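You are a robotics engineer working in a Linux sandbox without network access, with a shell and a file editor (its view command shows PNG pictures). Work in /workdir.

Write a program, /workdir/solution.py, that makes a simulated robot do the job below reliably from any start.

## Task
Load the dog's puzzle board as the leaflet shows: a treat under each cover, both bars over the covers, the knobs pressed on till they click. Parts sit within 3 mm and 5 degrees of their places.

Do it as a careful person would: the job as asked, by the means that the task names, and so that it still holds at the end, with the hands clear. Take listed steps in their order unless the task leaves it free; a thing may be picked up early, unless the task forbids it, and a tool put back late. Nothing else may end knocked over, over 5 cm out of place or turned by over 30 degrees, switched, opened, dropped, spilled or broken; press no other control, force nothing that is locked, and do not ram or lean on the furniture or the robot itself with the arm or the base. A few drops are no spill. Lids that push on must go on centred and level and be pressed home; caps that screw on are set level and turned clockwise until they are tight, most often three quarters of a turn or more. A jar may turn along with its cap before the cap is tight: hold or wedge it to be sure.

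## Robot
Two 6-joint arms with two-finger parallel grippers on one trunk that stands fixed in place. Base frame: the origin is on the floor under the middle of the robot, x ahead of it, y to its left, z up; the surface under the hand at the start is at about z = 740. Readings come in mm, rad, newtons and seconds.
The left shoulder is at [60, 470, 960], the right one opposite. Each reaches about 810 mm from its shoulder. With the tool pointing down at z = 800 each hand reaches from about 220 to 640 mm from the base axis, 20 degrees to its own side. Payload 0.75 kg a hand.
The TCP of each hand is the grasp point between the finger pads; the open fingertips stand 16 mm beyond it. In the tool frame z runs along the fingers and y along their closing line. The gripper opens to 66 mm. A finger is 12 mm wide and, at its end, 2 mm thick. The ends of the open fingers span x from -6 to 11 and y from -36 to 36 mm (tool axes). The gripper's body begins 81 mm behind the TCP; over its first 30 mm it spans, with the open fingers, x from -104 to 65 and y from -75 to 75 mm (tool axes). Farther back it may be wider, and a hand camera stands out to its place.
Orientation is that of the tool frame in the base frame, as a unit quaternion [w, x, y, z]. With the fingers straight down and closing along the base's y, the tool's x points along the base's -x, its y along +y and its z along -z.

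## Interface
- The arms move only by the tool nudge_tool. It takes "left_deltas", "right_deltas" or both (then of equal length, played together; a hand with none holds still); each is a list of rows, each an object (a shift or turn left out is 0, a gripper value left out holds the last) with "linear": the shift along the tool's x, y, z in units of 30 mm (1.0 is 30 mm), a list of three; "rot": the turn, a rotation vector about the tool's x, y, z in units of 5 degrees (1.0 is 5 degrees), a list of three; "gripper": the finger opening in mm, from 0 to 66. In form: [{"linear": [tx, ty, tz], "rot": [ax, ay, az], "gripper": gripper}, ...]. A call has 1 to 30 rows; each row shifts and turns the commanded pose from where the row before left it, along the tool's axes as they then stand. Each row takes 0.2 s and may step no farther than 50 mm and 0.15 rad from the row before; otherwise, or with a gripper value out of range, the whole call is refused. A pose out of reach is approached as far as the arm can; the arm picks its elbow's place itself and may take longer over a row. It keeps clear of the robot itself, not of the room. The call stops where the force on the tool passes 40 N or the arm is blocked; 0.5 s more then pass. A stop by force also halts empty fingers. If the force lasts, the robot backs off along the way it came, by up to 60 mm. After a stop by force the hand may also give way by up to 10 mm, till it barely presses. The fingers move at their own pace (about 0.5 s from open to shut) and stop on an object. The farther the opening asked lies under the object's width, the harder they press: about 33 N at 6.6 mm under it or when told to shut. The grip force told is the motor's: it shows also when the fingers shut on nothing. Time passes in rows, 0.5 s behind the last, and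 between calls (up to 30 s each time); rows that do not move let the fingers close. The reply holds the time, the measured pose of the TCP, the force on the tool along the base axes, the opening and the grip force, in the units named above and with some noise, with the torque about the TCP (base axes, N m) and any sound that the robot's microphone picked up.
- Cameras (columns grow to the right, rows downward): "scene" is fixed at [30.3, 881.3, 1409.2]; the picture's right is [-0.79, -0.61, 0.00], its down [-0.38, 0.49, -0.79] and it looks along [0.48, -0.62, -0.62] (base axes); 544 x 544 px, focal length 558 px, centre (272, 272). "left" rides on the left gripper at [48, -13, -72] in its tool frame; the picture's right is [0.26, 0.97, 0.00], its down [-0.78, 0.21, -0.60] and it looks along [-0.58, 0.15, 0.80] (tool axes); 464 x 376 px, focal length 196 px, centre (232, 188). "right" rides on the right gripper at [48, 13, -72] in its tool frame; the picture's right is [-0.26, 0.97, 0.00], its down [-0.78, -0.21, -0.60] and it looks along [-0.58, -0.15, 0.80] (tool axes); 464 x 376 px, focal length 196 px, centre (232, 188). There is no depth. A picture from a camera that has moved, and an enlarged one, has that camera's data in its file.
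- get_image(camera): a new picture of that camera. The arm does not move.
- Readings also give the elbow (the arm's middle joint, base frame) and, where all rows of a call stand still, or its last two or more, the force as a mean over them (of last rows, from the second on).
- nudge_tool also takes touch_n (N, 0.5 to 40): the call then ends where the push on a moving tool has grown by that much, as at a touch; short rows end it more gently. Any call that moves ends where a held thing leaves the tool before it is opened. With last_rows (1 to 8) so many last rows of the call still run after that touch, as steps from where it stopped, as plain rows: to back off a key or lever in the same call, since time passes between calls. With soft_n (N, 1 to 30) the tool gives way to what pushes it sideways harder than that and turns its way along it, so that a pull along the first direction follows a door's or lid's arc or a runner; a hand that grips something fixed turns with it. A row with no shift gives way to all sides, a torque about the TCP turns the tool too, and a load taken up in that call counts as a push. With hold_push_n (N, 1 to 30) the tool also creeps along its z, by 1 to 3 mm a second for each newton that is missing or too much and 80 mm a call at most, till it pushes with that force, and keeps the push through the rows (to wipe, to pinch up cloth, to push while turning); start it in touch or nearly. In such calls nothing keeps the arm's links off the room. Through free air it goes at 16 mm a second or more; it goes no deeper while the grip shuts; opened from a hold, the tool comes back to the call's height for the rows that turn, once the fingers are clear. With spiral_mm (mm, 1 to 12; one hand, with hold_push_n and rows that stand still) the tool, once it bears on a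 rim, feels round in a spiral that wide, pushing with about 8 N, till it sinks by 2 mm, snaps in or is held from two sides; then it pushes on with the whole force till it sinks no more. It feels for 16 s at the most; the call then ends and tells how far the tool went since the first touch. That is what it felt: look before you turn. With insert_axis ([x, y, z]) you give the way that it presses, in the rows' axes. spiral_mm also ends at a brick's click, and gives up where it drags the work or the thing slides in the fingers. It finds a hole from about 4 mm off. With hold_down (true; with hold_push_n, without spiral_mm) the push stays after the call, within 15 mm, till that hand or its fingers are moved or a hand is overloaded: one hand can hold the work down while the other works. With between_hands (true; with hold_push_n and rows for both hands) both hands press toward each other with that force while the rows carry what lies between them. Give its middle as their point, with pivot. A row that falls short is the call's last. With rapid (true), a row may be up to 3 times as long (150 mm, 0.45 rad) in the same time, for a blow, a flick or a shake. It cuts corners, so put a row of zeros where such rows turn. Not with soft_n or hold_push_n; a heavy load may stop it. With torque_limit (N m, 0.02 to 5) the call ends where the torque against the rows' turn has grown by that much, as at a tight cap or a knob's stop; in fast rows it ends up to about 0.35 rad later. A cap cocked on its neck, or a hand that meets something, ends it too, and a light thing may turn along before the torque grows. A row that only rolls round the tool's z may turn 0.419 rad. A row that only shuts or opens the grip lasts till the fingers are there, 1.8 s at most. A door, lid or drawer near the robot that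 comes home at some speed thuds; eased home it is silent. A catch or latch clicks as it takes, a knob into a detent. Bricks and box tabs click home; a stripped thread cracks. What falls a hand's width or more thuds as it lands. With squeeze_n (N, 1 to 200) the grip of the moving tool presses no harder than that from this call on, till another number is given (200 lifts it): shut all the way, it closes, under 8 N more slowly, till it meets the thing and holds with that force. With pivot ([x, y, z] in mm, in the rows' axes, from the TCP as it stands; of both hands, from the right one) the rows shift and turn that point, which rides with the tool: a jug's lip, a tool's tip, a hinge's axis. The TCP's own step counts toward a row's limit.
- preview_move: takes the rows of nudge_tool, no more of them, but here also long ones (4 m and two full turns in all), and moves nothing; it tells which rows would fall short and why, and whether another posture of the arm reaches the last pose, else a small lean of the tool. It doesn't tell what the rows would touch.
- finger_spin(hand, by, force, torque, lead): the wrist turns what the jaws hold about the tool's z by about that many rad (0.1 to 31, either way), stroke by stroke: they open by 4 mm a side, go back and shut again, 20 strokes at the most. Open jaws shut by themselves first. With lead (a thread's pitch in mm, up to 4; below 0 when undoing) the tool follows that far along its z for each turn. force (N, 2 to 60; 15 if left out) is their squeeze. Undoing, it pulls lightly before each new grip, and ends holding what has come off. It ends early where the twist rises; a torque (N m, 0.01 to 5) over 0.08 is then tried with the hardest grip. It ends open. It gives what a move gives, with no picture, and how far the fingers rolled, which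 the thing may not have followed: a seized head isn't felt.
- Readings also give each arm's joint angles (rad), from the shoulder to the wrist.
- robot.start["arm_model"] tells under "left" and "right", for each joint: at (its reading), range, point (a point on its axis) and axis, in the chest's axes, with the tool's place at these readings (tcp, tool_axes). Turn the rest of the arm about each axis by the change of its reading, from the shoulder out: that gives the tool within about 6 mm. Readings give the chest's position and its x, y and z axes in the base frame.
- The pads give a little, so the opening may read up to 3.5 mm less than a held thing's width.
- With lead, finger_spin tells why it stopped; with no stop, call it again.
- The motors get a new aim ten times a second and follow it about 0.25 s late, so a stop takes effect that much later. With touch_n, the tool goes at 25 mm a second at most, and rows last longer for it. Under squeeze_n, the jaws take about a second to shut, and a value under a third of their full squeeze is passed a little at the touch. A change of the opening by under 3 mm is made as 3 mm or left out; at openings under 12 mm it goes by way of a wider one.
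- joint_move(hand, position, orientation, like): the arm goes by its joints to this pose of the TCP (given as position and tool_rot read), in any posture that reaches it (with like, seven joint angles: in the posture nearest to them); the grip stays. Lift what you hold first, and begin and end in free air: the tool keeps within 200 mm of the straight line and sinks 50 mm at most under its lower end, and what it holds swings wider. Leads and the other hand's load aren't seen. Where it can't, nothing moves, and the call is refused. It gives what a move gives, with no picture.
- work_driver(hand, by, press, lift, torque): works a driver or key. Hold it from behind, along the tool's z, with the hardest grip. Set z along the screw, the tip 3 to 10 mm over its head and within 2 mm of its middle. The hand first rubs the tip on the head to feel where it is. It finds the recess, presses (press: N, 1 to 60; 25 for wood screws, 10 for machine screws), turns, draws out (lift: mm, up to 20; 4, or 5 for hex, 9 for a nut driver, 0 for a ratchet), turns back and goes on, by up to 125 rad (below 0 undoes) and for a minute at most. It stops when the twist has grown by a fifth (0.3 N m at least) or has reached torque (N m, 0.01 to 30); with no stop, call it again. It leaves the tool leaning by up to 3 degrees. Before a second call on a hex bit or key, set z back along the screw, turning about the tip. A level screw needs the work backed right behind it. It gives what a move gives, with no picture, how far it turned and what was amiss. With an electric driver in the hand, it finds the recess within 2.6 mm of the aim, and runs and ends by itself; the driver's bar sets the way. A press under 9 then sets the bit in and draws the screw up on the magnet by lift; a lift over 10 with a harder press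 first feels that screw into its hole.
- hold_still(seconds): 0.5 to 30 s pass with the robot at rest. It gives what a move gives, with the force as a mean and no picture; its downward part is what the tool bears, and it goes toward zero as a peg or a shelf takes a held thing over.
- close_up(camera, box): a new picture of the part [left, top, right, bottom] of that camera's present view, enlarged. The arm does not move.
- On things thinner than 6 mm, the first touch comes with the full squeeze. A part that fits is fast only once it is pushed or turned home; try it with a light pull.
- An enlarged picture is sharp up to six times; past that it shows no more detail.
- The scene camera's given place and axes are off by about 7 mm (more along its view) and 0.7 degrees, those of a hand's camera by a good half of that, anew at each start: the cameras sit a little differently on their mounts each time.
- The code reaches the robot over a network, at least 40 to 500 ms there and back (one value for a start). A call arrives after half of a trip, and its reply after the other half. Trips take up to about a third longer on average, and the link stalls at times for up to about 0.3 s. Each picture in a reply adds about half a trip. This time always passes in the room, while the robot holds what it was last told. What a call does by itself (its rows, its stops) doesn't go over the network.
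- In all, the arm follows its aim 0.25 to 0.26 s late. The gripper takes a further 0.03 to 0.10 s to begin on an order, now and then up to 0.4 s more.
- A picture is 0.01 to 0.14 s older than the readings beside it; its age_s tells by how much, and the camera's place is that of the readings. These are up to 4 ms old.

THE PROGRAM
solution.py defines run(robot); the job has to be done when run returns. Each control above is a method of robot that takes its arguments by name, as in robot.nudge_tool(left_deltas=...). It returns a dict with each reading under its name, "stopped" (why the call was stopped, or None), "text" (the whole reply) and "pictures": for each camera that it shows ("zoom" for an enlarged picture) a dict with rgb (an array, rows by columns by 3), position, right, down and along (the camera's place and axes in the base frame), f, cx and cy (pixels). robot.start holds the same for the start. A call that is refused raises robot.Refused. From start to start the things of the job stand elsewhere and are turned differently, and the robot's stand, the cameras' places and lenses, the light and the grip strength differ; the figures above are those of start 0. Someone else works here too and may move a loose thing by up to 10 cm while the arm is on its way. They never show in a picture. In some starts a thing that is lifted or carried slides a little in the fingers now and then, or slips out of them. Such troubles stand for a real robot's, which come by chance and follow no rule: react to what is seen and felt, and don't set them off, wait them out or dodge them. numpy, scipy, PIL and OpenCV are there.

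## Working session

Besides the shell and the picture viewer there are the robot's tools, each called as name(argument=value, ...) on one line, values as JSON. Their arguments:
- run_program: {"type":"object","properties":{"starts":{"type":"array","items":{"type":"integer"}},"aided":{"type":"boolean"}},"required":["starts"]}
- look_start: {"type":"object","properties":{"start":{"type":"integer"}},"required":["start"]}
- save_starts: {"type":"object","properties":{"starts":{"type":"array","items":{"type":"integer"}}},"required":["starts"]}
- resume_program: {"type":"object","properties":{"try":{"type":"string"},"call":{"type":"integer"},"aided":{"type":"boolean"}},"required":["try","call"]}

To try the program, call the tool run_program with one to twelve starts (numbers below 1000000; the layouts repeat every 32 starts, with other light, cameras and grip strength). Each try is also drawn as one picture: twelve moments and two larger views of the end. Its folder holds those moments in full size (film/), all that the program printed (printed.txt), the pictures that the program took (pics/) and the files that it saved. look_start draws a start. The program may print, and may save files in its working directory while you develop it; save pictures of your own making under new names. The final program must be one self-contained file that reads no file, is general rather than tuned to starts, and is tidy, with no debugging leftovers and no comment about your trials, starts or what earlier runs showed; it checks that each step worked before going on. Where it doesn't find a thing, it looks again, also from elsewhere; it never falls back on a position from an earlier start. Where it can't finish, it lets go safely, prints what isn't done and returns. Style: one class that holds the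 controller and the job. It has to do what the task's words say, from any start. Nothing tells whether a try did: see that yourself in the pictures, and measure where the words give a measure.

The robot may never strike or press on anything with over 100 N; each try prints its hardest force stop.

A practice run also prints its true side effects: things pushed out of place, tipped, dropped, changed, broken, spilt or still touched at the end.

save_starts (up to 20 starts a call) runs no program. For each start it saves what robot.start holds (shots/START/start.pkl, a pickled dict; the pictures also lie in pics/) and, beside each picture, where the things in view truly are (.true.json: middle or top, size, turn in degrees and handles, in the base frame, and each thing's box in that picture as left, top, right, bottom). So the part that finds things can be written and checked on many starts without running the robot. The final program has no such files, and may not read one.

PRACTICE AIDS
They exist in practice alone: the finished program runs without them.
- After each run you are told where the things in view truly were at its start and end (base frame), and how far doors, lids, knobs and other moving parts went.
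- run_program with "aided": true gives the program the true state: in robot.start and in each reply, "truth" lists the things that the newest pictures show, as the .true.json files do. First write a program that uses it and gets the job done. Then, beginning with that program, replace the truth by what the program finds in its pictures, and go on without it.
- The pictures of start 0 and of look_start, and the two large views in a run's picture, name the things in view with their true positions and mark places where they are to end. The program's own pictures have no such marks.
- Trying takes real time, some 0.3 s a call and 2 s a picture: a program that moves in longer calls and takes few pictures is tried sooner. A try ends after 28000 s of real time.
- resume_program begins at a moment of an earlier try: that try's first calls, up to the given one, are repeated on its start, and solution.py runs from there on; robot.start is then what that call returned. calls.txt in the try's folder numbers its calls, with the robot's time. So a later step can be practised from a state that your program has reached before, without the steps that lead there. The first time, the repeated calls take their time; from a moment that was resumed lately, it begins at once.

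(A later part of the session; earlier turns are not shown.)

resume_program(try="028_start4", call=707, aided=true)

```text
start 4: the program ran to its end; ended at 1543 s after 65 calls; force stops 0; side effects: none; picture: runs/036_start4/film.png
truly, at the start (base frame, mm): puzzle board middle [398.0, -10.0, 775.0], turned 107.0 degrees; dog treat middle [408.0, -413.0, 752.0], turned -86.0 degrees; dog treat middle [406.0, -461.0, 752.0], turned -105.0 degrees; dog treat middle [456.0, -416.0, 752.0], turned -89.0 degrees; dog treat middle [454.0, -464.0, 752.0], turned -78.0 degrees; dog treat middle [504.0, -418.0, 752.0], turned -98.0 degrees; dog treat middle [501.0, -466.0, 752.0], turned -83.0 degrees; round cover middle [517.0, 356.0, 759.0], turned 164.0 degrees; square cover middle [409.0, 376.0, 759.0], turned -67.0 degrees; triangle cover middle [579.0, 221.0, 759.0], turned 39.0 degrees; hexagon cover middle [386.0, 289.0, 759.0], turned -154.0 degrees; oval cover middle [749.0, 312.0, 759.0], turned 103.0 degrees; pentagon cover middle [648.0, 481.0, 759.0], turned -82.0 degrees; lock bar middle [639.0, -83.0, 747.0], turned -108.0 degrees; lock bar middle [394.0, -288.0, 747.0], turned -177.0 degrees; lock knob middle [592.0, 340.0, 753.0], turned -90.0 degrees
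truly, at the end (base frame, mm): puzzle board middle [298.0, 6.0, 775.0], turned 90.0 degrees; round cover middle [342.0, -100.0, 789.0], turned 61.0 degrees; square cover middle [343.0, -23.0, 789.0], turned -180.0 degrees; triangle cover middle [346.0, 57.0, 789.0], turned -31.0 degrees; hexagon cover middle [252.0, 111.0, 789.0], turned 150.0 degrees; oval cover middle [252.0, 36.0, 789.0], turned 88.0 degrees; pentagon cover middle [253.0, -41.0, 789.0], turned -126.0 degrees; lock bar middle [343.0, 11.0, 790.0], turned 89.0 degrees; lock bar middle [251.0, 2.0, 790.0], turned -90.0 degrees; lock knob middle [344.0, 122.0, 811.0], turned -145.0 degrees; lock knob middle [251.0, -110.0, 811.0], turned 153.0 degrees; treat tray middle [457.0, -439.0, 746.0], turned -94.0 degrees
cpu 22 t 1543.3 fitted 16
```

```bash
cd /workdir && ls && cp -r src old/src_036 && cat build.sh && wc -l src/* && ls runs | tail -30
```

```text
build.sh
dev
old
pics
runs
shots
solution.py
src
start0
tmp
#!/bin/bash
cat src/*.py dev/state.py dev/base.py dev/tail_${1:-job}.py > solution.py && python3 -c "import ast;ast.parse(open('solution.py').read())" && wc -l solution.py
  507 src/a_head.py
  223 src/b_arms.py
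  324 src/c_sight.py
  178 src/d_plan.py
  318 src/e_job.py
 1550 total
026_start8
027_start13
027_start7
027_start8
028_start0
028_start1
028_start2
028_start3
028_start4
028_start5
029_start1
030_start32
030_start38
030_start40
030_start66
031_start35
031_start37
031_start39
031_start41
031_start42
032_start16
032_start17
032_start18
032_start19
032_start20
032_start21
033_start5
034_start3
035_start3
036_start4
```

```bash
cd /workdir && cat src/a_head.py src/b_arms.py
```

```text
"""Loads the dog's puzzle board: six treats, six covers, two bars and two knobs.

The hand cameras find every part by fitting its outline to the edges in their
pictures. Views of the board calibrate both arms at the start. The board is then
drawn within reach, and each part is measured on the table, again in the fingers
over its place, and once more after it has been let go.

Lengths are in mm and angles in rad. A pose is a 4 x 4 matrix; a thing's origin
is the middle of its underside.
"""
from types import SimpleNamespace as Record

import cv2
import numpy as np
from numpy.linalg import inv, norm
from scipy.optimize import least_squares
from scipy.spatial import ConvexHull
from scipy.spatial.transform import Rotation

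DEGREE = np.pi / 180
UP = np.array([0., 0., 1.])


# Poses

def shift(x, y, z):
    x, y, z = np.broadcast_arrays(x, y, z)
    pose = np.tile(np.eye(4), x.shape + (1, 1))
    pose[..., :3, 3] = np.stack([x, y, z], -1)
    return pose


def turn(axis, angle):
    i, j = (axis + 1) % 3, (axis + 2) % 3
    pose = np.tile(np.eye(4), np.shape(angle) + (1, 1))
    pose[..., i, i] = pose[..., j, j] = np.cos(angle)
    pose[..., j, i], pose[..., i, j] = np.sin(angle), -np.sin(angle)
    return pose


def from_twist(twist):
    pose = shift(*twist[:3])
    pose[:3, :3] = Rotation.from_rotvec(twist[3:]).as_matrix()
    return pose


def to_twist(pose):
    return np.r_[pose[:3, 3], Rotation.from_matrix(pose[:3, :3]).as_rotvec()]


def carry(pose, points):
    return np.asarray(points) @ pose[:3, :3].T + pose[:3, 3]


def unit(vectors):
    return vectors / norm(vectors, axis=-1, keepdims=True)


def raised(pose, height, up=UP):
    return shift(*height * up) @ pose


def heading(pose):
    return np.arctan2(pose[1, 0], pose[0, 0])


def tilt(pose):
    return np.arccos(np.clip(pose[2, 2], -1, 1))


def flat(pose):
    """A pose's place and heading on the table, as complex numbers."""
    return complex(*pose[:2, 3]), np.exp(1j * heading(pose))


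def apart(one, other):
    return norm(one[:2, 3] - other[:2, 3])


def levelled(pose, height):
    return shift(*pose[:2, 3], height) @ turn(2, heading(pose))


def pointing(yaw, lean):
    """The fingers point down, leaning towards the compass direction yaw."""
    return turn(2, yaw) @ turn(1, np.pi - np.asarray(lean))


# The arm, from its shoulder: waist, shoulder, elbow, forearm roll, wrist pitch, wrist roll

UPPER_ARM, ELBOW_OFFSET, FOREARM, HAND = 300., 59.5, 300., 199.8
JOINT_RANGE = np.array([[-1.5, -1.2, .48, -1.7, .22, -2.85], [1.5, 1.2, 2.9, 1.7, 2.1, 2.85]])
PLATFORM_FRONT, PLATFORM_TOP = 170., 835.


def forward(q):
    return (turn(2, q[..., 0]) @ turn(1, q[..., 1]) @ shift(ELBOW_OFFSET, 0, UPPER_ARM)
            @ turn(1, q[..., 2]) @ shift(0, 0, FOREARM)
            @ turn(2, q[..., 3]) @ turn(1, q[..., 4]) @ turn(2, q[..., 5]) @ shift(0, 0, HAND))


def inverse(pose):
    wrist = pose[..., :3, 3] - HAND * pose[..., :3, 2]
    upper, kink = np.hypot(ELBOW_OFFSET, UPPER_ARM), np.arctan2(ELBOW_OFFSET, UPPER_ARM)
    cosine = ((wrist ** 2).sum(-1) - upper ** 2 - FOREARM ** 2) / (2 * upper * FOREARM)
    bend = np.arccos(np.clip(cosine, -1, 1))
    waist = np.arctan2(wrist[..., 1], wrist[..., 0])
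    shoulder = (np.arctan2(norm(wrist[..., :2], axis=-1), wrist[..., 2]) - kink
                - np.arctan2(FOREARM * np.sin(bend), upper + FOREARM * np.cos(bend)))
    rest = turn(1, -shoulder - bend - kink) @ turn(2, -waist) @ pose
    return np.stack([waist, shoulder, bend + kink, np.arctan2(rest[..., 1, 2], rest[..., 0, 2]),
                     np.arccos(np.clip(rest[..., 2, 2], -1, 1)),
                     np.arctan2(rest[..., 2, 1], -rest[..., 2, 0])], -1)


def within_range(q, spare=0.):
    return ((q > JOINT_RANGE[0] + spare) & (q < JOINT_RANGE[1] - spare)).all(-1)


def jacobian(q, point=(0, 0, 0)):
    """How a point of the tool shifts, and how the tool turns, with each joint."""
    pose, nudged = forward(q), forward(q + 1e-5 * np.eye(6))
    return np.array([np.r_[carry(p, point) - carry(pose, point), to_twist(p @ inv(pose))[3:]]
                     for p in nudged]).T / 1e-5


# Shapes. An outline is a list of sides, each given by its outward normal and its distance.

def polygon(distances, first=0.):
    angles = first * DEGREE + np.arange(len(distances)) * 2 * np.pi / len(distances)
    return np.c_[np.cos(angles), np.sin(angles), distances]


def ellipse(a, b, count=24):
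    sides = polygon(np.ones(count), 180 / count) * [b, a, a * b]
    return sides / norm(sides[:, :2], axis=1, keepdims=True)


def rectangle(a, b, corner):
    x, y, _ = polygon(np.zeros(16)).T
    return np.c_[x, y, (a - corner) * abs(x) + (b - corner) * abs(y) + corner]


def ring(outline, grow, z, at=(0, 0)):
    pairs = np.stack([outline, np.roll(outline, -1, 0)], 1)
    corners = np.linalg.solve(pairs[..., :2], pairs[..., 2:] + grow)[..., 0] + at
    return np.c_[corners, np.full(len(corners), z)]


def solid(colour, points):
    """A convex body. One without a colour is not looked for; it only hides other things."""
    return Record(colour=colour, points=points,
                  planes=np.unique(ConvexHull(points).equations.round(4), axis=0))


def prism(colour, outline, profile, at=(0, 0)):
    return solid(colour, np.vstack([ring(outline, grow, z, at) for grow, z in profile]))


def rim(colour, points, bevel=0., by_tint=0.):
    """An edge of a top face, which lies to the left of it. It shows by its shade, and so much by its tint."""
    return Record(colour=colour, points=points, bevel=bevel, by_tint=by_tint)


def dotted(loop, pitch):
    """Evenly spaced points along a closed line, and its direction at each."""
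    sides = np.roll(loop, -1, 0) - loop
    lengths = norm(sides, axis=1)
    ends = np.cumsum(lengths)
    marks = np.arange(pitch / 2, ends[-1], pitch)
    k = np.searchsorted(ends, marks)
    return loop[k] + sides[k] * (1 - (ends[k] - marks) / lengths[k])[:, None], sides[k]


def pierces(body, eye, points, margin, depth):
    """Whether the rays from the eye, drawn depth times as far as the points, meet the body."""
    outside = body.planes[:, :3] @ eye + body.planes[:, 3] - margin
    rate = (points - eye) @ body.planes[:, :3].T + 1e-9
    crossing = -outside / rate
    return (np.where(rate < 0, crossing, 0).max(1, initial=0)
            < np.where(rate > 0, crossing, np.inf).min(1, initial=depth))


# The gripper: a finger's sections as (z, least x, greatest x, thickness), then boxes behind them

FINGER = [(17.5, -3, 8, 2), (-25, -12, 17, 19), (-42, -19, 23, 31), (-66, -21, 21, 27)]
GRIPPER_BOXES = [((-28, 28), (-75, 75), (-111, -78)), ((42, 66), (-24, 24), (-92, -69)),
                 ((-104, -25), (-25, 25), (-150, -95))]
PAD = np.array([2.5, 0., 11.])


def finger_section(section, gap, side):
    z, low, high, thickness = section
    return np.array([[x, side * (gap / 2 + y), z]
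                     for x, y in ((low, 0), (high, 0), (high, thickness), (low, thickness))])


def gripper_points(gap):
    levels = [np.array([np.interp(-z, [-s[0] for s in FINGER], column) for column in zip(*FINGER)])
              for z in np.arange(FINGER[0][0], FINGER[-1][0], -7.)]
    points = [dotted(finger_section(level, gap, side), 6)[0] for level in levels for side in (-1, 1)]
    for box in GRIPPER_BOXES:
        axes = [np.linspace(low, high, int((high - low) / 14) + 2) for low, high in box]
        points.append(np.stack(np.meshgrid(*axes), -1).reshape(-1, 3))
    return np.vstack(points)


def way_out(tool):
    """Open fingers leave a part straight up, but along their length where one is above the other."""
    return UP if abs(tool[2, 1]) < .2 else -tool[:3, 2]


def gripper_body(kind):
    """What has to stay clear of things as this kind of part is let go: all but the fingertips."""
    points = gripper_points(kind.width + kind.spare)
    return points[points[:, 2] < -15]


# The puzzle

TINTS = {'table': (-.17, -.07), 'white': (0, 0), 'wood': (.25, -.38), 'brown': (.33, -.25),
         'red': (.98, -.04), 'blue': (-.5, .58), 'yellow': (.2, -1.19), 'green': (-.62, -.54),
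         'orange': (.66, -.72), 'purple': (.27, .66)}
GLARE = {'brown': (.17, -.08), 'orange': (.47, -.35), 'red': (.6, -.03)}
BOARD_TOP, RECESS_FLOOR, WELL_FLOOR, COLLAR_TOP, POST_TOP = 39., 30., 8., 44., 70.
POSTS = [(116, -46), (-116, 46)]
BAR_HOLES = [(-111, 0), (-35, 0), (41, 0), (111, 0)]


def top_face(colour, outline, edge, pitch, solids=()):
    """How a part looks where its sides are in deep shade."""
    return Record(outline=outline, rims=[rim(colour, edge)], pitch=pitch,
                  solids=[solid(None, body.points) for body in solids])


def cover_kind(colour, outline, symmetry, well):
    plate = prism(colour, outline, [(-1.3, 0), (0, 1.3), (0, 12), (-1, 13)])
    stem = prism(colour, ellipse(6.8, 6.8, 16), [(0, 13), (0, 35.5), (-1.6, 38)])
    return Record(colour=colour, outline=outline, symmetry=symmetry, solids=[plate, stem], rims=[],
                  seated=top_face(colour, outline, ring(outline, 0, 12.4), 1.5, [stem]),
                  pitch=1.5, height=38, face=11, floor=0, width=14, tips=18., sides=24, squeeze=200, spare=14,
                  well=well, seats=[shift(*well, RECESS_FLOOR)], entry=9., release=0., falls=(90, 128),
                  firmness=(1.5, .7, 1), limits=(2.5, 2.9, 7.5, 5.5 if symmetry < 24 else 360))


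# A kind tells how a part looks (face: the height at which it is sought), how it is gripped (tips: the
# fingertips' height on it), how far above its seat it begins to enter and is let go, and at which
# tilts it may lie after a fall.
COVERS = {
    'round cover': cover_kind('red', ellipse(25.45, 25.45), 24, (-106, -46)),
    'square cover': cover_kind('blue', polygon([23.4, 31.3] * 4), 4, (-30, -46)),
    'triangle cover': cover_kind('yellow', polygon([32.1, 20.2] * 3, 90), 3, (46, -46)),
    'pentagon cover': cover_kind('purple', polygon([23.6] * 5, -90), 5, (-46, 46)),
    'oval cover': cover_kind('orange', ellipse(30.2, 20.4), 2, (30, 46)),
    'hexagon cover': cover_kind('green', polygon([25.4] * 6, 90), 6, (106, 46))}
WELLS = [kind.well for kind in COVERS.values()]
TREAT_OUTLINE, BAR_OUTLINE = rectangle(8.6, 8.6, 3), rectangle(135, 16, 5.5)
TREAT = Record(colour='brown', outline=TREAT_OUTLINE, symmetry=4, rims=[],
               solids=[prism('brown', TREAT_OUTLINE, [(-2.3, 0), (0, 3), (0, 14), (-2.3, 17)])],
               seated=top_face('brown', TREAT_OUTLINE, ring(TREAT_OUTLINE, 0, 15), 1.),
               pitch=1., height=17, face=13, floor=2, width=17, tips=9.5, sides=4, squeeze=4, spare=3.5,
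               seats=[shift(*well, WELL_FLOOR) for well in WELLS], entry=22., release=6., falls=(),
               firmness=(1, .4, 1), limits=(2, 5, 15, 3.3))
BAR = Record(colour='brown', outline=BAR_OUTLINE, symmetry=1,
             solids=[prism(None, BAR_OUTLINE, [(0, 0), (0, 14)])],
             rims=[rim('brown', ring(ellipse(10, 10), 0, 14, hole)[::-1], 1.5, 1.) for hole in BAR_HOLES]
             + [rim('brown', ring(BAR_OUTLINE, 0, 14), 0., 1.)],
             pitch=2.5, height=14, face=10, floor=0, width=32, tips=3., sides=2, squeeze=200, spare=14,
             seats=[turn(2, yaw) @ shift(5, -46, COLLAR_TOP) for yaw in (0, np.pi)], entry=26., release=0.,
             falls=(), firmness=(.1, .3, .7), limits=(6, 3.5, 6, 3),
             pull=Record(holes=BAR_HOLES, tips=8., slack=4., give=0., reach=725., gyration=85.))
KNOB = Record(colour='white', outline=ellipse(15, 15), symmetry=24, rims=[],
              solids=[prism('white', ellipse(14.65, 14.65), [(-1.5, 0), (0, 2), (0, 20), (-3.4, 26)])],
              pitch=1.5, height=26, face=13, floor=0, width=30, tips=6., sides=24, squeeze=200, spare=14,
              seats=[shift(*post, COLLAR_TOP + BAR.height) for post in POSTS], entry=12., release=0., falls=(90,),
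              firmness=(1, .7, 1), limits=(4, 7, 10, 360))
BAR.seated, KNOB.seated = BAR, KNOB
BAR_ENDS = Record(outline=BAR_OUTLINE, solids=BAR.solids, rims=BAR.rims[:1] + BAR.rims[3:], pitch=2.5)
BAR_MIDDLE = Record(outline=BAR_OUTLINE, solids=[], rims=BAR.rims[1:3], pitch=1.5)


def resting(kind, pose):
    """The part, turned like that, as it touches the table with its middle above the origin."""
    points = carry(pose, np.vstack([body.points for body in kind.solids]))
    low, high = points.min(0), points.max(0)
    return shift(*-(low + high)[:2] / 2, -low[2]) @ pose


def toppled(kind):
    """The poses in which a part may lie that has fallen over."""
    sides = kind.outline[:len(kind.outline) // kind.symmetry]
    return [turn(2, yaw * DEGREE) @ resting(kind, turn(1, fall * DEGREE) @ turn(2, -np.arctan2(y, x)))
            for fall in kind.falls for x, y, _ in sides[::(len(sides) + 1) // 2] for yaw in range(0, 360, 45)]


def board_kind(covered=()):
    """The board, with these kinds of cover in their recesses."""
    outline = rectangle(150, 95, 9)
    rims = [rim('wood', ring(outline, 0, BOARD_TOP))]
    solids = [prism(None, outline, [(0, 0), (0, BOARD_TOP - 2)])]
    for post in POSTS:
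        solids.append(prism(None, ellipse(7, 7, 12), [(0, BOARD_TOP), (0, POST_TOP)], post))
    for kind in COVERS.values():
        if any(kind is other for other in covered):
            rims.append(rim(kind.colour, carry(kind.seats[0], kind.seated.rims[0].points)))
            solids.append(solid(None, carry(kind.seats[0], kind.seated.solids[0].points)))
        else:
            rims.append(rim('wood', ring(kind.outline, 2.4, BOARD_TOP, kind.well)[::-1], 1.5))
    return Record(colour='wood', outline=outline, symmetry=1, rims=rims, solids=solids, pitch=3.,
                  height=POST_TOP, face=BOARD_TOP,
                  pull=Record(holes=WELLS, tips=20., slack=18., give=5., reach=625., gyration=135.))


# Pictures

def chroma(rgb):
    logs = np.log(rgb + 4)
    return logs[..., ::2] - logs[..., 1:2]


def likeness(rgb, cast, colour):
    """Near 1 where the tint is nearer to this colour than to any other, in light or shade."""
    tint = chroma(rgb) - cast

    def distance(*tints):
        return np.min([norm(tint - np.clip(tint @ pure / (pure @ pure + 1e-6), .8, 1.4)[..., None] * pure, axis=-1)
                       for pure in np.float32(tints)], 0)

    own = distance(*(tints[colour] for tints in (TINTS, GLARE) if colour in tints))
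    return 1 / (1 + (own / (distance(*(TINTS[name] for name in TINTS if name != colour)) + 1e-4)) ** 4)


def pixels(view, points):
    seen = carry(inv(view.pose), points)
    return (view.centre + view.focal * seen[..., :2] / np.maximum(seen[..., 2:], 1e-3)).astype(np.float32)


def near(views, pose, distance):
    return [view for view in views if norm((view.pose - pose)[:3, 3]) < distance]


def shown(view, spots):
    """Whether these pixels lie in the picture and clear of the fingers."""
    height, width = view.open.shape
    return view.open[np.clip(spots[..., 1], 0, height - 1).astype(int),
                     np.clip(spots[..., 0], 0, width - 1).astype(int)] > 0


def sampled(view, spots):
< truncated lines 350-425 >
...d):
    return belief((sideways, sideways, height), (tipped, tipped, turned))


def track(views, kind, guess, prior, spans, screens=()):
    """Fits a thing's pose to its edges, seeking them within each span in turn.

    The score is the share of its visible edges that were found; share is their length in girths.
    """
    pose = guess
    for span in spans:
        rows = np.vstack([edges(view, kind, pose, span, screens) for view in views])
        slopes = np.c_[rows[:, 3:6], np.cross(rows[:, :3], rows[:, 3:6])]
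        offset, pixel, found = rows[:, 6:].T
        move, strayed = np.zeros(6), to_twist(inv(guess) @ pose)
        for slack in (3, 2, 1, 1, 1):
            miss = (offset - slopes @ move) / (slack * np.maximum(span / 6, .6 * pixel))
            weight = found / (1 + miss ** 2) / (.4 + pixel) ** 2
            info = slopes.T @ (slopes * weight[:, None])
            move = np.linalg.solve(info + prior, slopes.T @ (weight * offset) - prior @ strayed)
        pose = pose @ from_twist(move)
    good = (found * (abs(offset - slopes @ move) < .5 + .8 * pixel)).sum()
    girth = len(dotted(ring(kind.outline, 0, 0), kind.pitch)[0])
    return Record(pose=pose, info=info, score=good / max(len(rows), 12), share=good / girth,
                  visible=len(rows) / girth)


# A map of the table top

CELL = 3.
CELLS = np.stack(np.meshgrid(np.arange(150, 930, CELL), np.arange(-810, 810, CELL), indexing='ij'), -1)


def cell_of(points):
    if np.iscomplexobj(points):
        points = np.stack([points.real, points.imag], -1)
    index = np.round((points[..., :2] - CELLS[0, 0]) / CELL).astype(int)
    return tuple(np.clip(index[..., k], 0, CELLS.shape[k] - 1) for k in (0, 1))


def paint(grid, points, value):
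    corners = np.int32(np.round((points[:, 1::-1] - CELLS[0, 0, ::-1]) / CELL * 16))
    cv2.fillConvexPoly(grid, cv2.convexHull(corners), value, shift=4)


def stencil(kind, yaw):
    """Scores up to 2 where the thing's outline is filled and has an empty band around it."""
    size = int(norm(ring(kind.outline, 18, 0), axis=1).max() / CELL) + 1
    spots = np.stack(np.mgrid[-size:size + 1, -size:size + 1], -1) * CELL @ turn(2, yaw)[:2, :2]
    beyond = (spots @ kind.outline[:, :2].T - kind.outline[:, 2]).max(-1)
    inside, band = beyond < -1, (beyond > 5) & (beyond < 16)
    return np.float32(inside / inside.sum() - band / band.sum())


def slides(kind, middles, facings, room, shoulders):
    """Where straight pulls by each hole can bring a thing from these flat poses, by a free way."""
    edge = dotted(ring(kind.outline, 0, 0), 16)[0][:, :2] @ [1, 1j]
    holes = np.array(kind.pull.holes) @ [1, 1j]

    def reached(spots):
        distances = abs(spots[:, None] - shoulders)
        return (distances > 240) & (distances < kind.pull.reach)

    def clearance(middle, facing):
        return room[cell_of(middle[:, None] + facing[:, None] * edge)].min(1)

    steps = 10 * np.exp(1j * np.arange(0, 360, 15) * DEGREE)
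    origin, hole, step = (grid.ravel() for grid in np.meshgrid(np.arange(len(middles)), holes, steps))
    least = (clearance(middles, facings) - 2).clip(0, 12)
    middle, facing, ends = middles[origin], facings[origin], []
    able = reached(middle + facing * hole)
    for count in range(1, 31):
        lever = facing * hole
        facing = facing * np.exp(1j * (lever.conj() * step).imag / (kind.pull.gyration ** 2 + abs(hole) ** 2))
        middle = middle + lever + step - facing * hole
        able &= reached(middle + facing * hole)
        free = able.any(1) & ((count < 3) | (clearance(middle, facing) > least[origin]))
        origin, hole, step, middle, facing, able = (row[free] for row in (origin, hole, step, middle, facing, able))
        ends.append((origin, hole, count * step, middle, facing))
    columns = map(np.concatenate, zip(*ends[2:]))
    return Record(**dict(zip(('origin', 'hole', 'way', 'middle', 'facing'), columns)))


# Joint friction: how far the command must lead a joint that moves, to either side of its rest
FRICTION = np.array([.003, .022, .0085, .0035, .005, .0045])
TRAVEL_HEIGHT = 96.
FARTHEST_VIEW = 580.  # keeps the hand short of the leaflet
STEEPEST = 30  # degrees of lean with which a part is still fitted
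COARSE, FINE = (14, 10, 7, 5, 3, 2, 1.5), (5, 3, 2, 1.5, 1.5)
UNCALIBRATED, ON_TABLE = standing(30, 15, 4, 30), standing(8, .7, .25, 3)
LEVEL, ASKEW, FALLEN = standing(30, 1.5, 1, 30), standing(30, 15, 15, 30), standing(30, 1.5, 6, 30)


class PuzzleLoader:
    """The controller and the job. A step that fails raises RuntimeError and is tried anew."""

    def __init__(self, robot):
        self.robot = robot
        self.table = 740.
        self.arms = []
        for hand, sign in (('left', -1), ('right', 1)):
            model = robot.start['arm_model'][hand]
            shoulder = shift(*np.round(np.add(model['point'][1], robot.start['chest position'])))
            self.arms.append(Record(
                hand=hand, signs=np.array([sign, 1, 1, sign, 1, sign]), shoulder=shoulder, base=shoulder,
                offsets=np.zeros(6), mount=np.eye(4), cast=np.zeros(2, np.float32), lenses=[],
                aim=None, way=np.zeros(6), bias=np.zeros(6), parked=False, held=None, hold=None))
        self.shoulders = np.array([flat(arm.shoulder)[0] for arm in self.arms])
        self.read(robot.start)
        self.board = Record(name='board', kind=board_kind(), pose=None, seat=None, lost=False)
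        kinds = [('treat', TREAT)] * 6 + list(COVERS.items()) + [('bar', BAR)] * 2 + [('knob', KNOB)] * 2
        self.parts = [Record(name=name, kind=kind, pose=None, last=None, seat=None, done=False,
                             clicked=False, grasps=0, misses=0, looks=0) for name, kind in kinds]
        self.pressed = None
        self.bare = np.zeros(CELLS.shape[:2], np.uint8)
        self.dice = np.random.default_rng(0)

    # Moving the arms

    def read(self, reply):
        self.reply = reply
        for arm in self.arms:
            q = np.array(reply[arm.hand + '_joint angles'])[[0, 1, 3, 4, 5, 6]] * arm.signs
            miss = reply[arm.hand + '_position'] - (arm.shoulder @ forward(q))[:3, 3]
            slopes = jacobian(q)[:3]
            arm.q = q + slopes.T @ np.linalg.solve(slopes @ slopes.T + 4e4 * np.eye(3), miss)
            arm.gap = reply[arm.hand + '_finger_gap']
            arm.force = np.array(reply[arm.hand + '_wrist_force'])

    def call(self, control, **arguments):
        try:
            self.read(getattr(self.robot, control)(**arguments))
        except self.robot.Refused as refusal:
            raise RuntimeError(f'{control} was refused: {refusal}') from None
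        if self.pressed and 'snap' in self.reply['text']:
            self.pressed.clicked = True
        return self.reply

    @staticmethod
    def tool(arm, q=None):
        """Where the tool truly is at these joint readings."""
        return arm.base @ forward((arm.q if q is None else q) + arm.offsets)

    @staticmethod
    def joints(arm, pose):
        """The joint readings at which the tool truly has this pose."""
        return inverse(inv(arm.base) @ pose) - arm.offsets

    @staticmethod
    def lead(arm, q):
        """How far the command has to be ahead of the joints, against friction and weight."""
        pose = forward(q)
        load = norm(pose[:2, 3] - HAND * pose[:2, 2]) / 500
        return (arm.way * FRICTION + [0, -.026, -.005, 0, 0, 0] + arm.bias) * [1, load, 1, 1, 1, 1]

    def anchor(self, arm):
        """Gives the arm an absolute command where it stands, so that relative rows can follow."""
        arm.way = np.zeros(6)
        aim = arm.q + self.lead(arm, arm.q)
        pose = arm.shoulder @ forward(aim)
        x, y, z, w = Rotation.from_matrix(pose[:3, :3]).as_quat()
        self.call('joint_move', hand=arm.hand, position=pose[:3, 3].tolist(), orientation=[w, x, y, z],
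                  like=np.insert(aim * arm.signs, 2, 0).tolist())
        arm.aim = aim

    def nudge(self, arm, rows, **options):
        """Plays these rows. A stop leaves the command unknown, so the arm is then anchored."""
        stop = self.call('nudge_tool', **{arm.hand + '_deltas': rows}, **options)['stopped']
        slipped = stop and arm.held and 'left the tool' in stop
        if slipped:
            self.forget(self.release(arm))
        if stop or 'hold_push_n' in options:
            self.anchor(arm)
        if slipped:
            raise RuntimeError(f'a part has slipped out of the {arm.hand} hand')
        return stop

    def send(self, arm, aims):
        """Plays these joint commands as rows."""
        rows = []
        for aim in aims:
            whole = to_twist(inv(forward(arm.aim)) @ forward(aim))
            count = 1 + int(max(norm(whole[:3]) / 42, norm(whole[3:]) / .13))
            poses = forward(np.linspace(arm.aim, aim, count + 1))
            for step in map(to_twist, inv(poses[:-1]) @ poses[1:]):
                rows.append({'linear': (step[:3] / 30).tolist(), 'rot': (step[3:] / DEGREE / 5).tolist()})
            arm.aim = aim
        arm.parked = False
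        for first in range(0, len(rows), 30):
            if stop := self.nudge(arm, rows[first:first + 30]):
                raise RuntimeError(f'the {arm.hand} arm was stopped: {stop}')

    def push(self, arm, force, slant=0., **options):
        """Bears down with this force, slanted towards the shoulder against the joints' friction."""
        tool = self.tool(arm)
        way = slant * unit((arm.shoulder - tool)[:3, 3] * [1, 1, 0]) - UP
        self.nudge(arm, [{}] * 12, hold_push_n=force, insert_axis=(unit(way) @ tool[:3, :3]).tolist(), **options)

    def glide(self, arm, goals, pace=25.):
        """Moves through these poses by at most pace a row, keeping to the heights between them."""
        if not within_range(self.joints(arm, goals[-1]), -.1):
            raise RuntimeError(f'the {arm.hand} arm cannot reach there')
        aims, q = [], arm.q
        for goal in goals:
            start, end = self.tool(arm, q), self.joints(arm, goal)
            count = 1 + int(max(norm(goal[:3, 3] - start[:3, 3]) / pace, abs(end - q).max() / .11))
            poses = self.tool(arm, np.linspace(q, end, count + 1)[1:])
            line = np.linspace(start[:3, 3], goal[:3, 3], count + 1)[1:]
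            axes = slice(0, 3) if apart(start, goal) < 60 and abs(end - q)[3:].max() < .5 else slice(2, 3)
            poses[:, axes, 3] = line[:, axes]
            for step in self.joints(arm, poses):
                arm.way = np.where(abs(step - q) > 4e-4, np.sign(step - q), arm.way)
                q = step
                aims.append(q + self.lead(arm, q))
            aims.append(aims[-1])
        self.send(arm, aims)

    def trim(self, arm, goal, point, pace=4.):
        """Makes a small move of a point of the tool, by as few of the stickier joints as will do."""
        slopes, now = jacobian(arm.q + arm.offsets, point), self.tool(arm)
        error = np.r_[carry(goal, point) - carry(now, point), to_twist(goal @ inv(now))[3:]]
        slack = np.array([.15, .15, 1.2, .7 * DEGREE, .7 * DEGREE, .2 * DEGREE])
        for free in ([3, 4, 5], [0, 3, 4, 5], [1, 3, 4, 5], [0, 1, 3, 4, 5], [0, 2, 3, 4, 5], range(6)):
            move = np.zeros(6)
            move[free] = np.linalg.lstsq(slopes[:, free] / slack[:, None], error / slack, rcond=None)[0]
            if (abs(slopes @ move - error) < slack).all():
                break
        way = np.where(abs(move) > 8e-4, np.sign(move), arm.way)
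        before = self.lead(arm, arm.q)
        arm.way = way
        start = arm.aim + .85 * (self.lead(arm, arm.q) - before)
        count = 1 + int(norm(error[:3]) / pace)
        self.send(arm, [start + move * min(k / count, 1) for k in range(1, count + 2)])

    def settle(self, arm, goal, point=PAD, within=.7):
        """Trims until the point is that near its goal sideways, and the tool is set right."""
        for _ in range(7):
            now = self.tool(arm)
            miss, twist = carry(goal, point) - carry(now, point), to_twist(goal @ inv(now))[3:] / DEGREE
            if (norm(miss[:2]) < within and abs(miss[2]) < 2.5
                    and norm(twist[:2]) < 1.3 and abs(twist[2]) < .7 * within):
                return
            self.trim(arm, raised(goal, -miss[2] * (abs(miss[2]) < 2.5)), point)

    def descend(self, arm, goal, point, guided=0., up=UP):
        """Lowers a point of the tool to its goal; gives up where it is held up.

        Over the last guided mm, the part is left to find its own way sideways.
        """
        lag = 0.
        while lag < (5 if arm.force @ up > 6 else 13):
            now = self.tool(arm)
            height = (carry(now, point) - carry(goal, point)) @ up
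            if height < 1.25:
                return True
            step = height / np.ceil(height / 11)
            self.trim(arm, raised(goal, height - step, up) if height > guided else raised(now, -step, up), point)
            lag += step - (carry(now, point) - carry(self.tool(arm), point)) @ up
        return False

    def relax(self, arm):
        """Takes all push out of the command, so that the tool stays put when it lets go."""
        arm.way = np.zeros(6)
        self.send(arm, [arm.q + self.lead(arm, arm.q)])

    def rise(self, arm, height, up=UP):
        self.glide(arm, [raised(self.tool(arm), height, up)], 8)

    def underside(self, arm, pose):
        """The lowest height of the gripper and what it holds, with the tool at this pose."""
        points = gripper_points(arm.gap)
        if arm.held:
            points = np.vstack([points, carry(arm.hold, arm.held.kind.solids[0].points)])
        return carry(pose, points)[:, 2].min()

    def aloft(self, arm, pose):
        return raised(pose, max(0., self.table + TRAVEL_HEIGHT - self.underside(arm, pose)))

    def travel(self, arm, goal):
        """Goes up, over everything on the table and down, with the other arm out of the way."""
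        for other in self.arms:
            if other is not arm:
                self.park(other)
        now = self.tool(arm)
        self.glide(arm, [self.aloft(arm, now), self.aloft(arm, goal), goal])
        if norm((goal - self.tool(arm))[:3, 3]) > 18:
            self.anchor(arm)
            raise RuntimeError(f'the {arm.hand} arm fell short')
        arm.bias += .3 * (self.joints(arm, goal) - arm.q).clip(-.012, .012)

    def park(self, arm):
        if not arm.parked:
            outward = -.25 * arm.signs[0]
            goal = arm.shoulder @ turn(2, outward) @ shift(290, 0, 100) @ pointing(0, 0)
            self.glide(arm, [self.aloft(arm, self.tool(arm)), goal], 35)
            arm.parked = True

    def grip(self, arm, gap, squeeze=200):
        self.nudge(arm, [{'gripper': gap}], squeeze_n=squeeze)

    def release(self, arm):
        """Books the held part as lying where the arm has it now."""
        part, arm.held = arm.held, None
        part.pose = self.tool(arm) @ arm.hold
        return part
```

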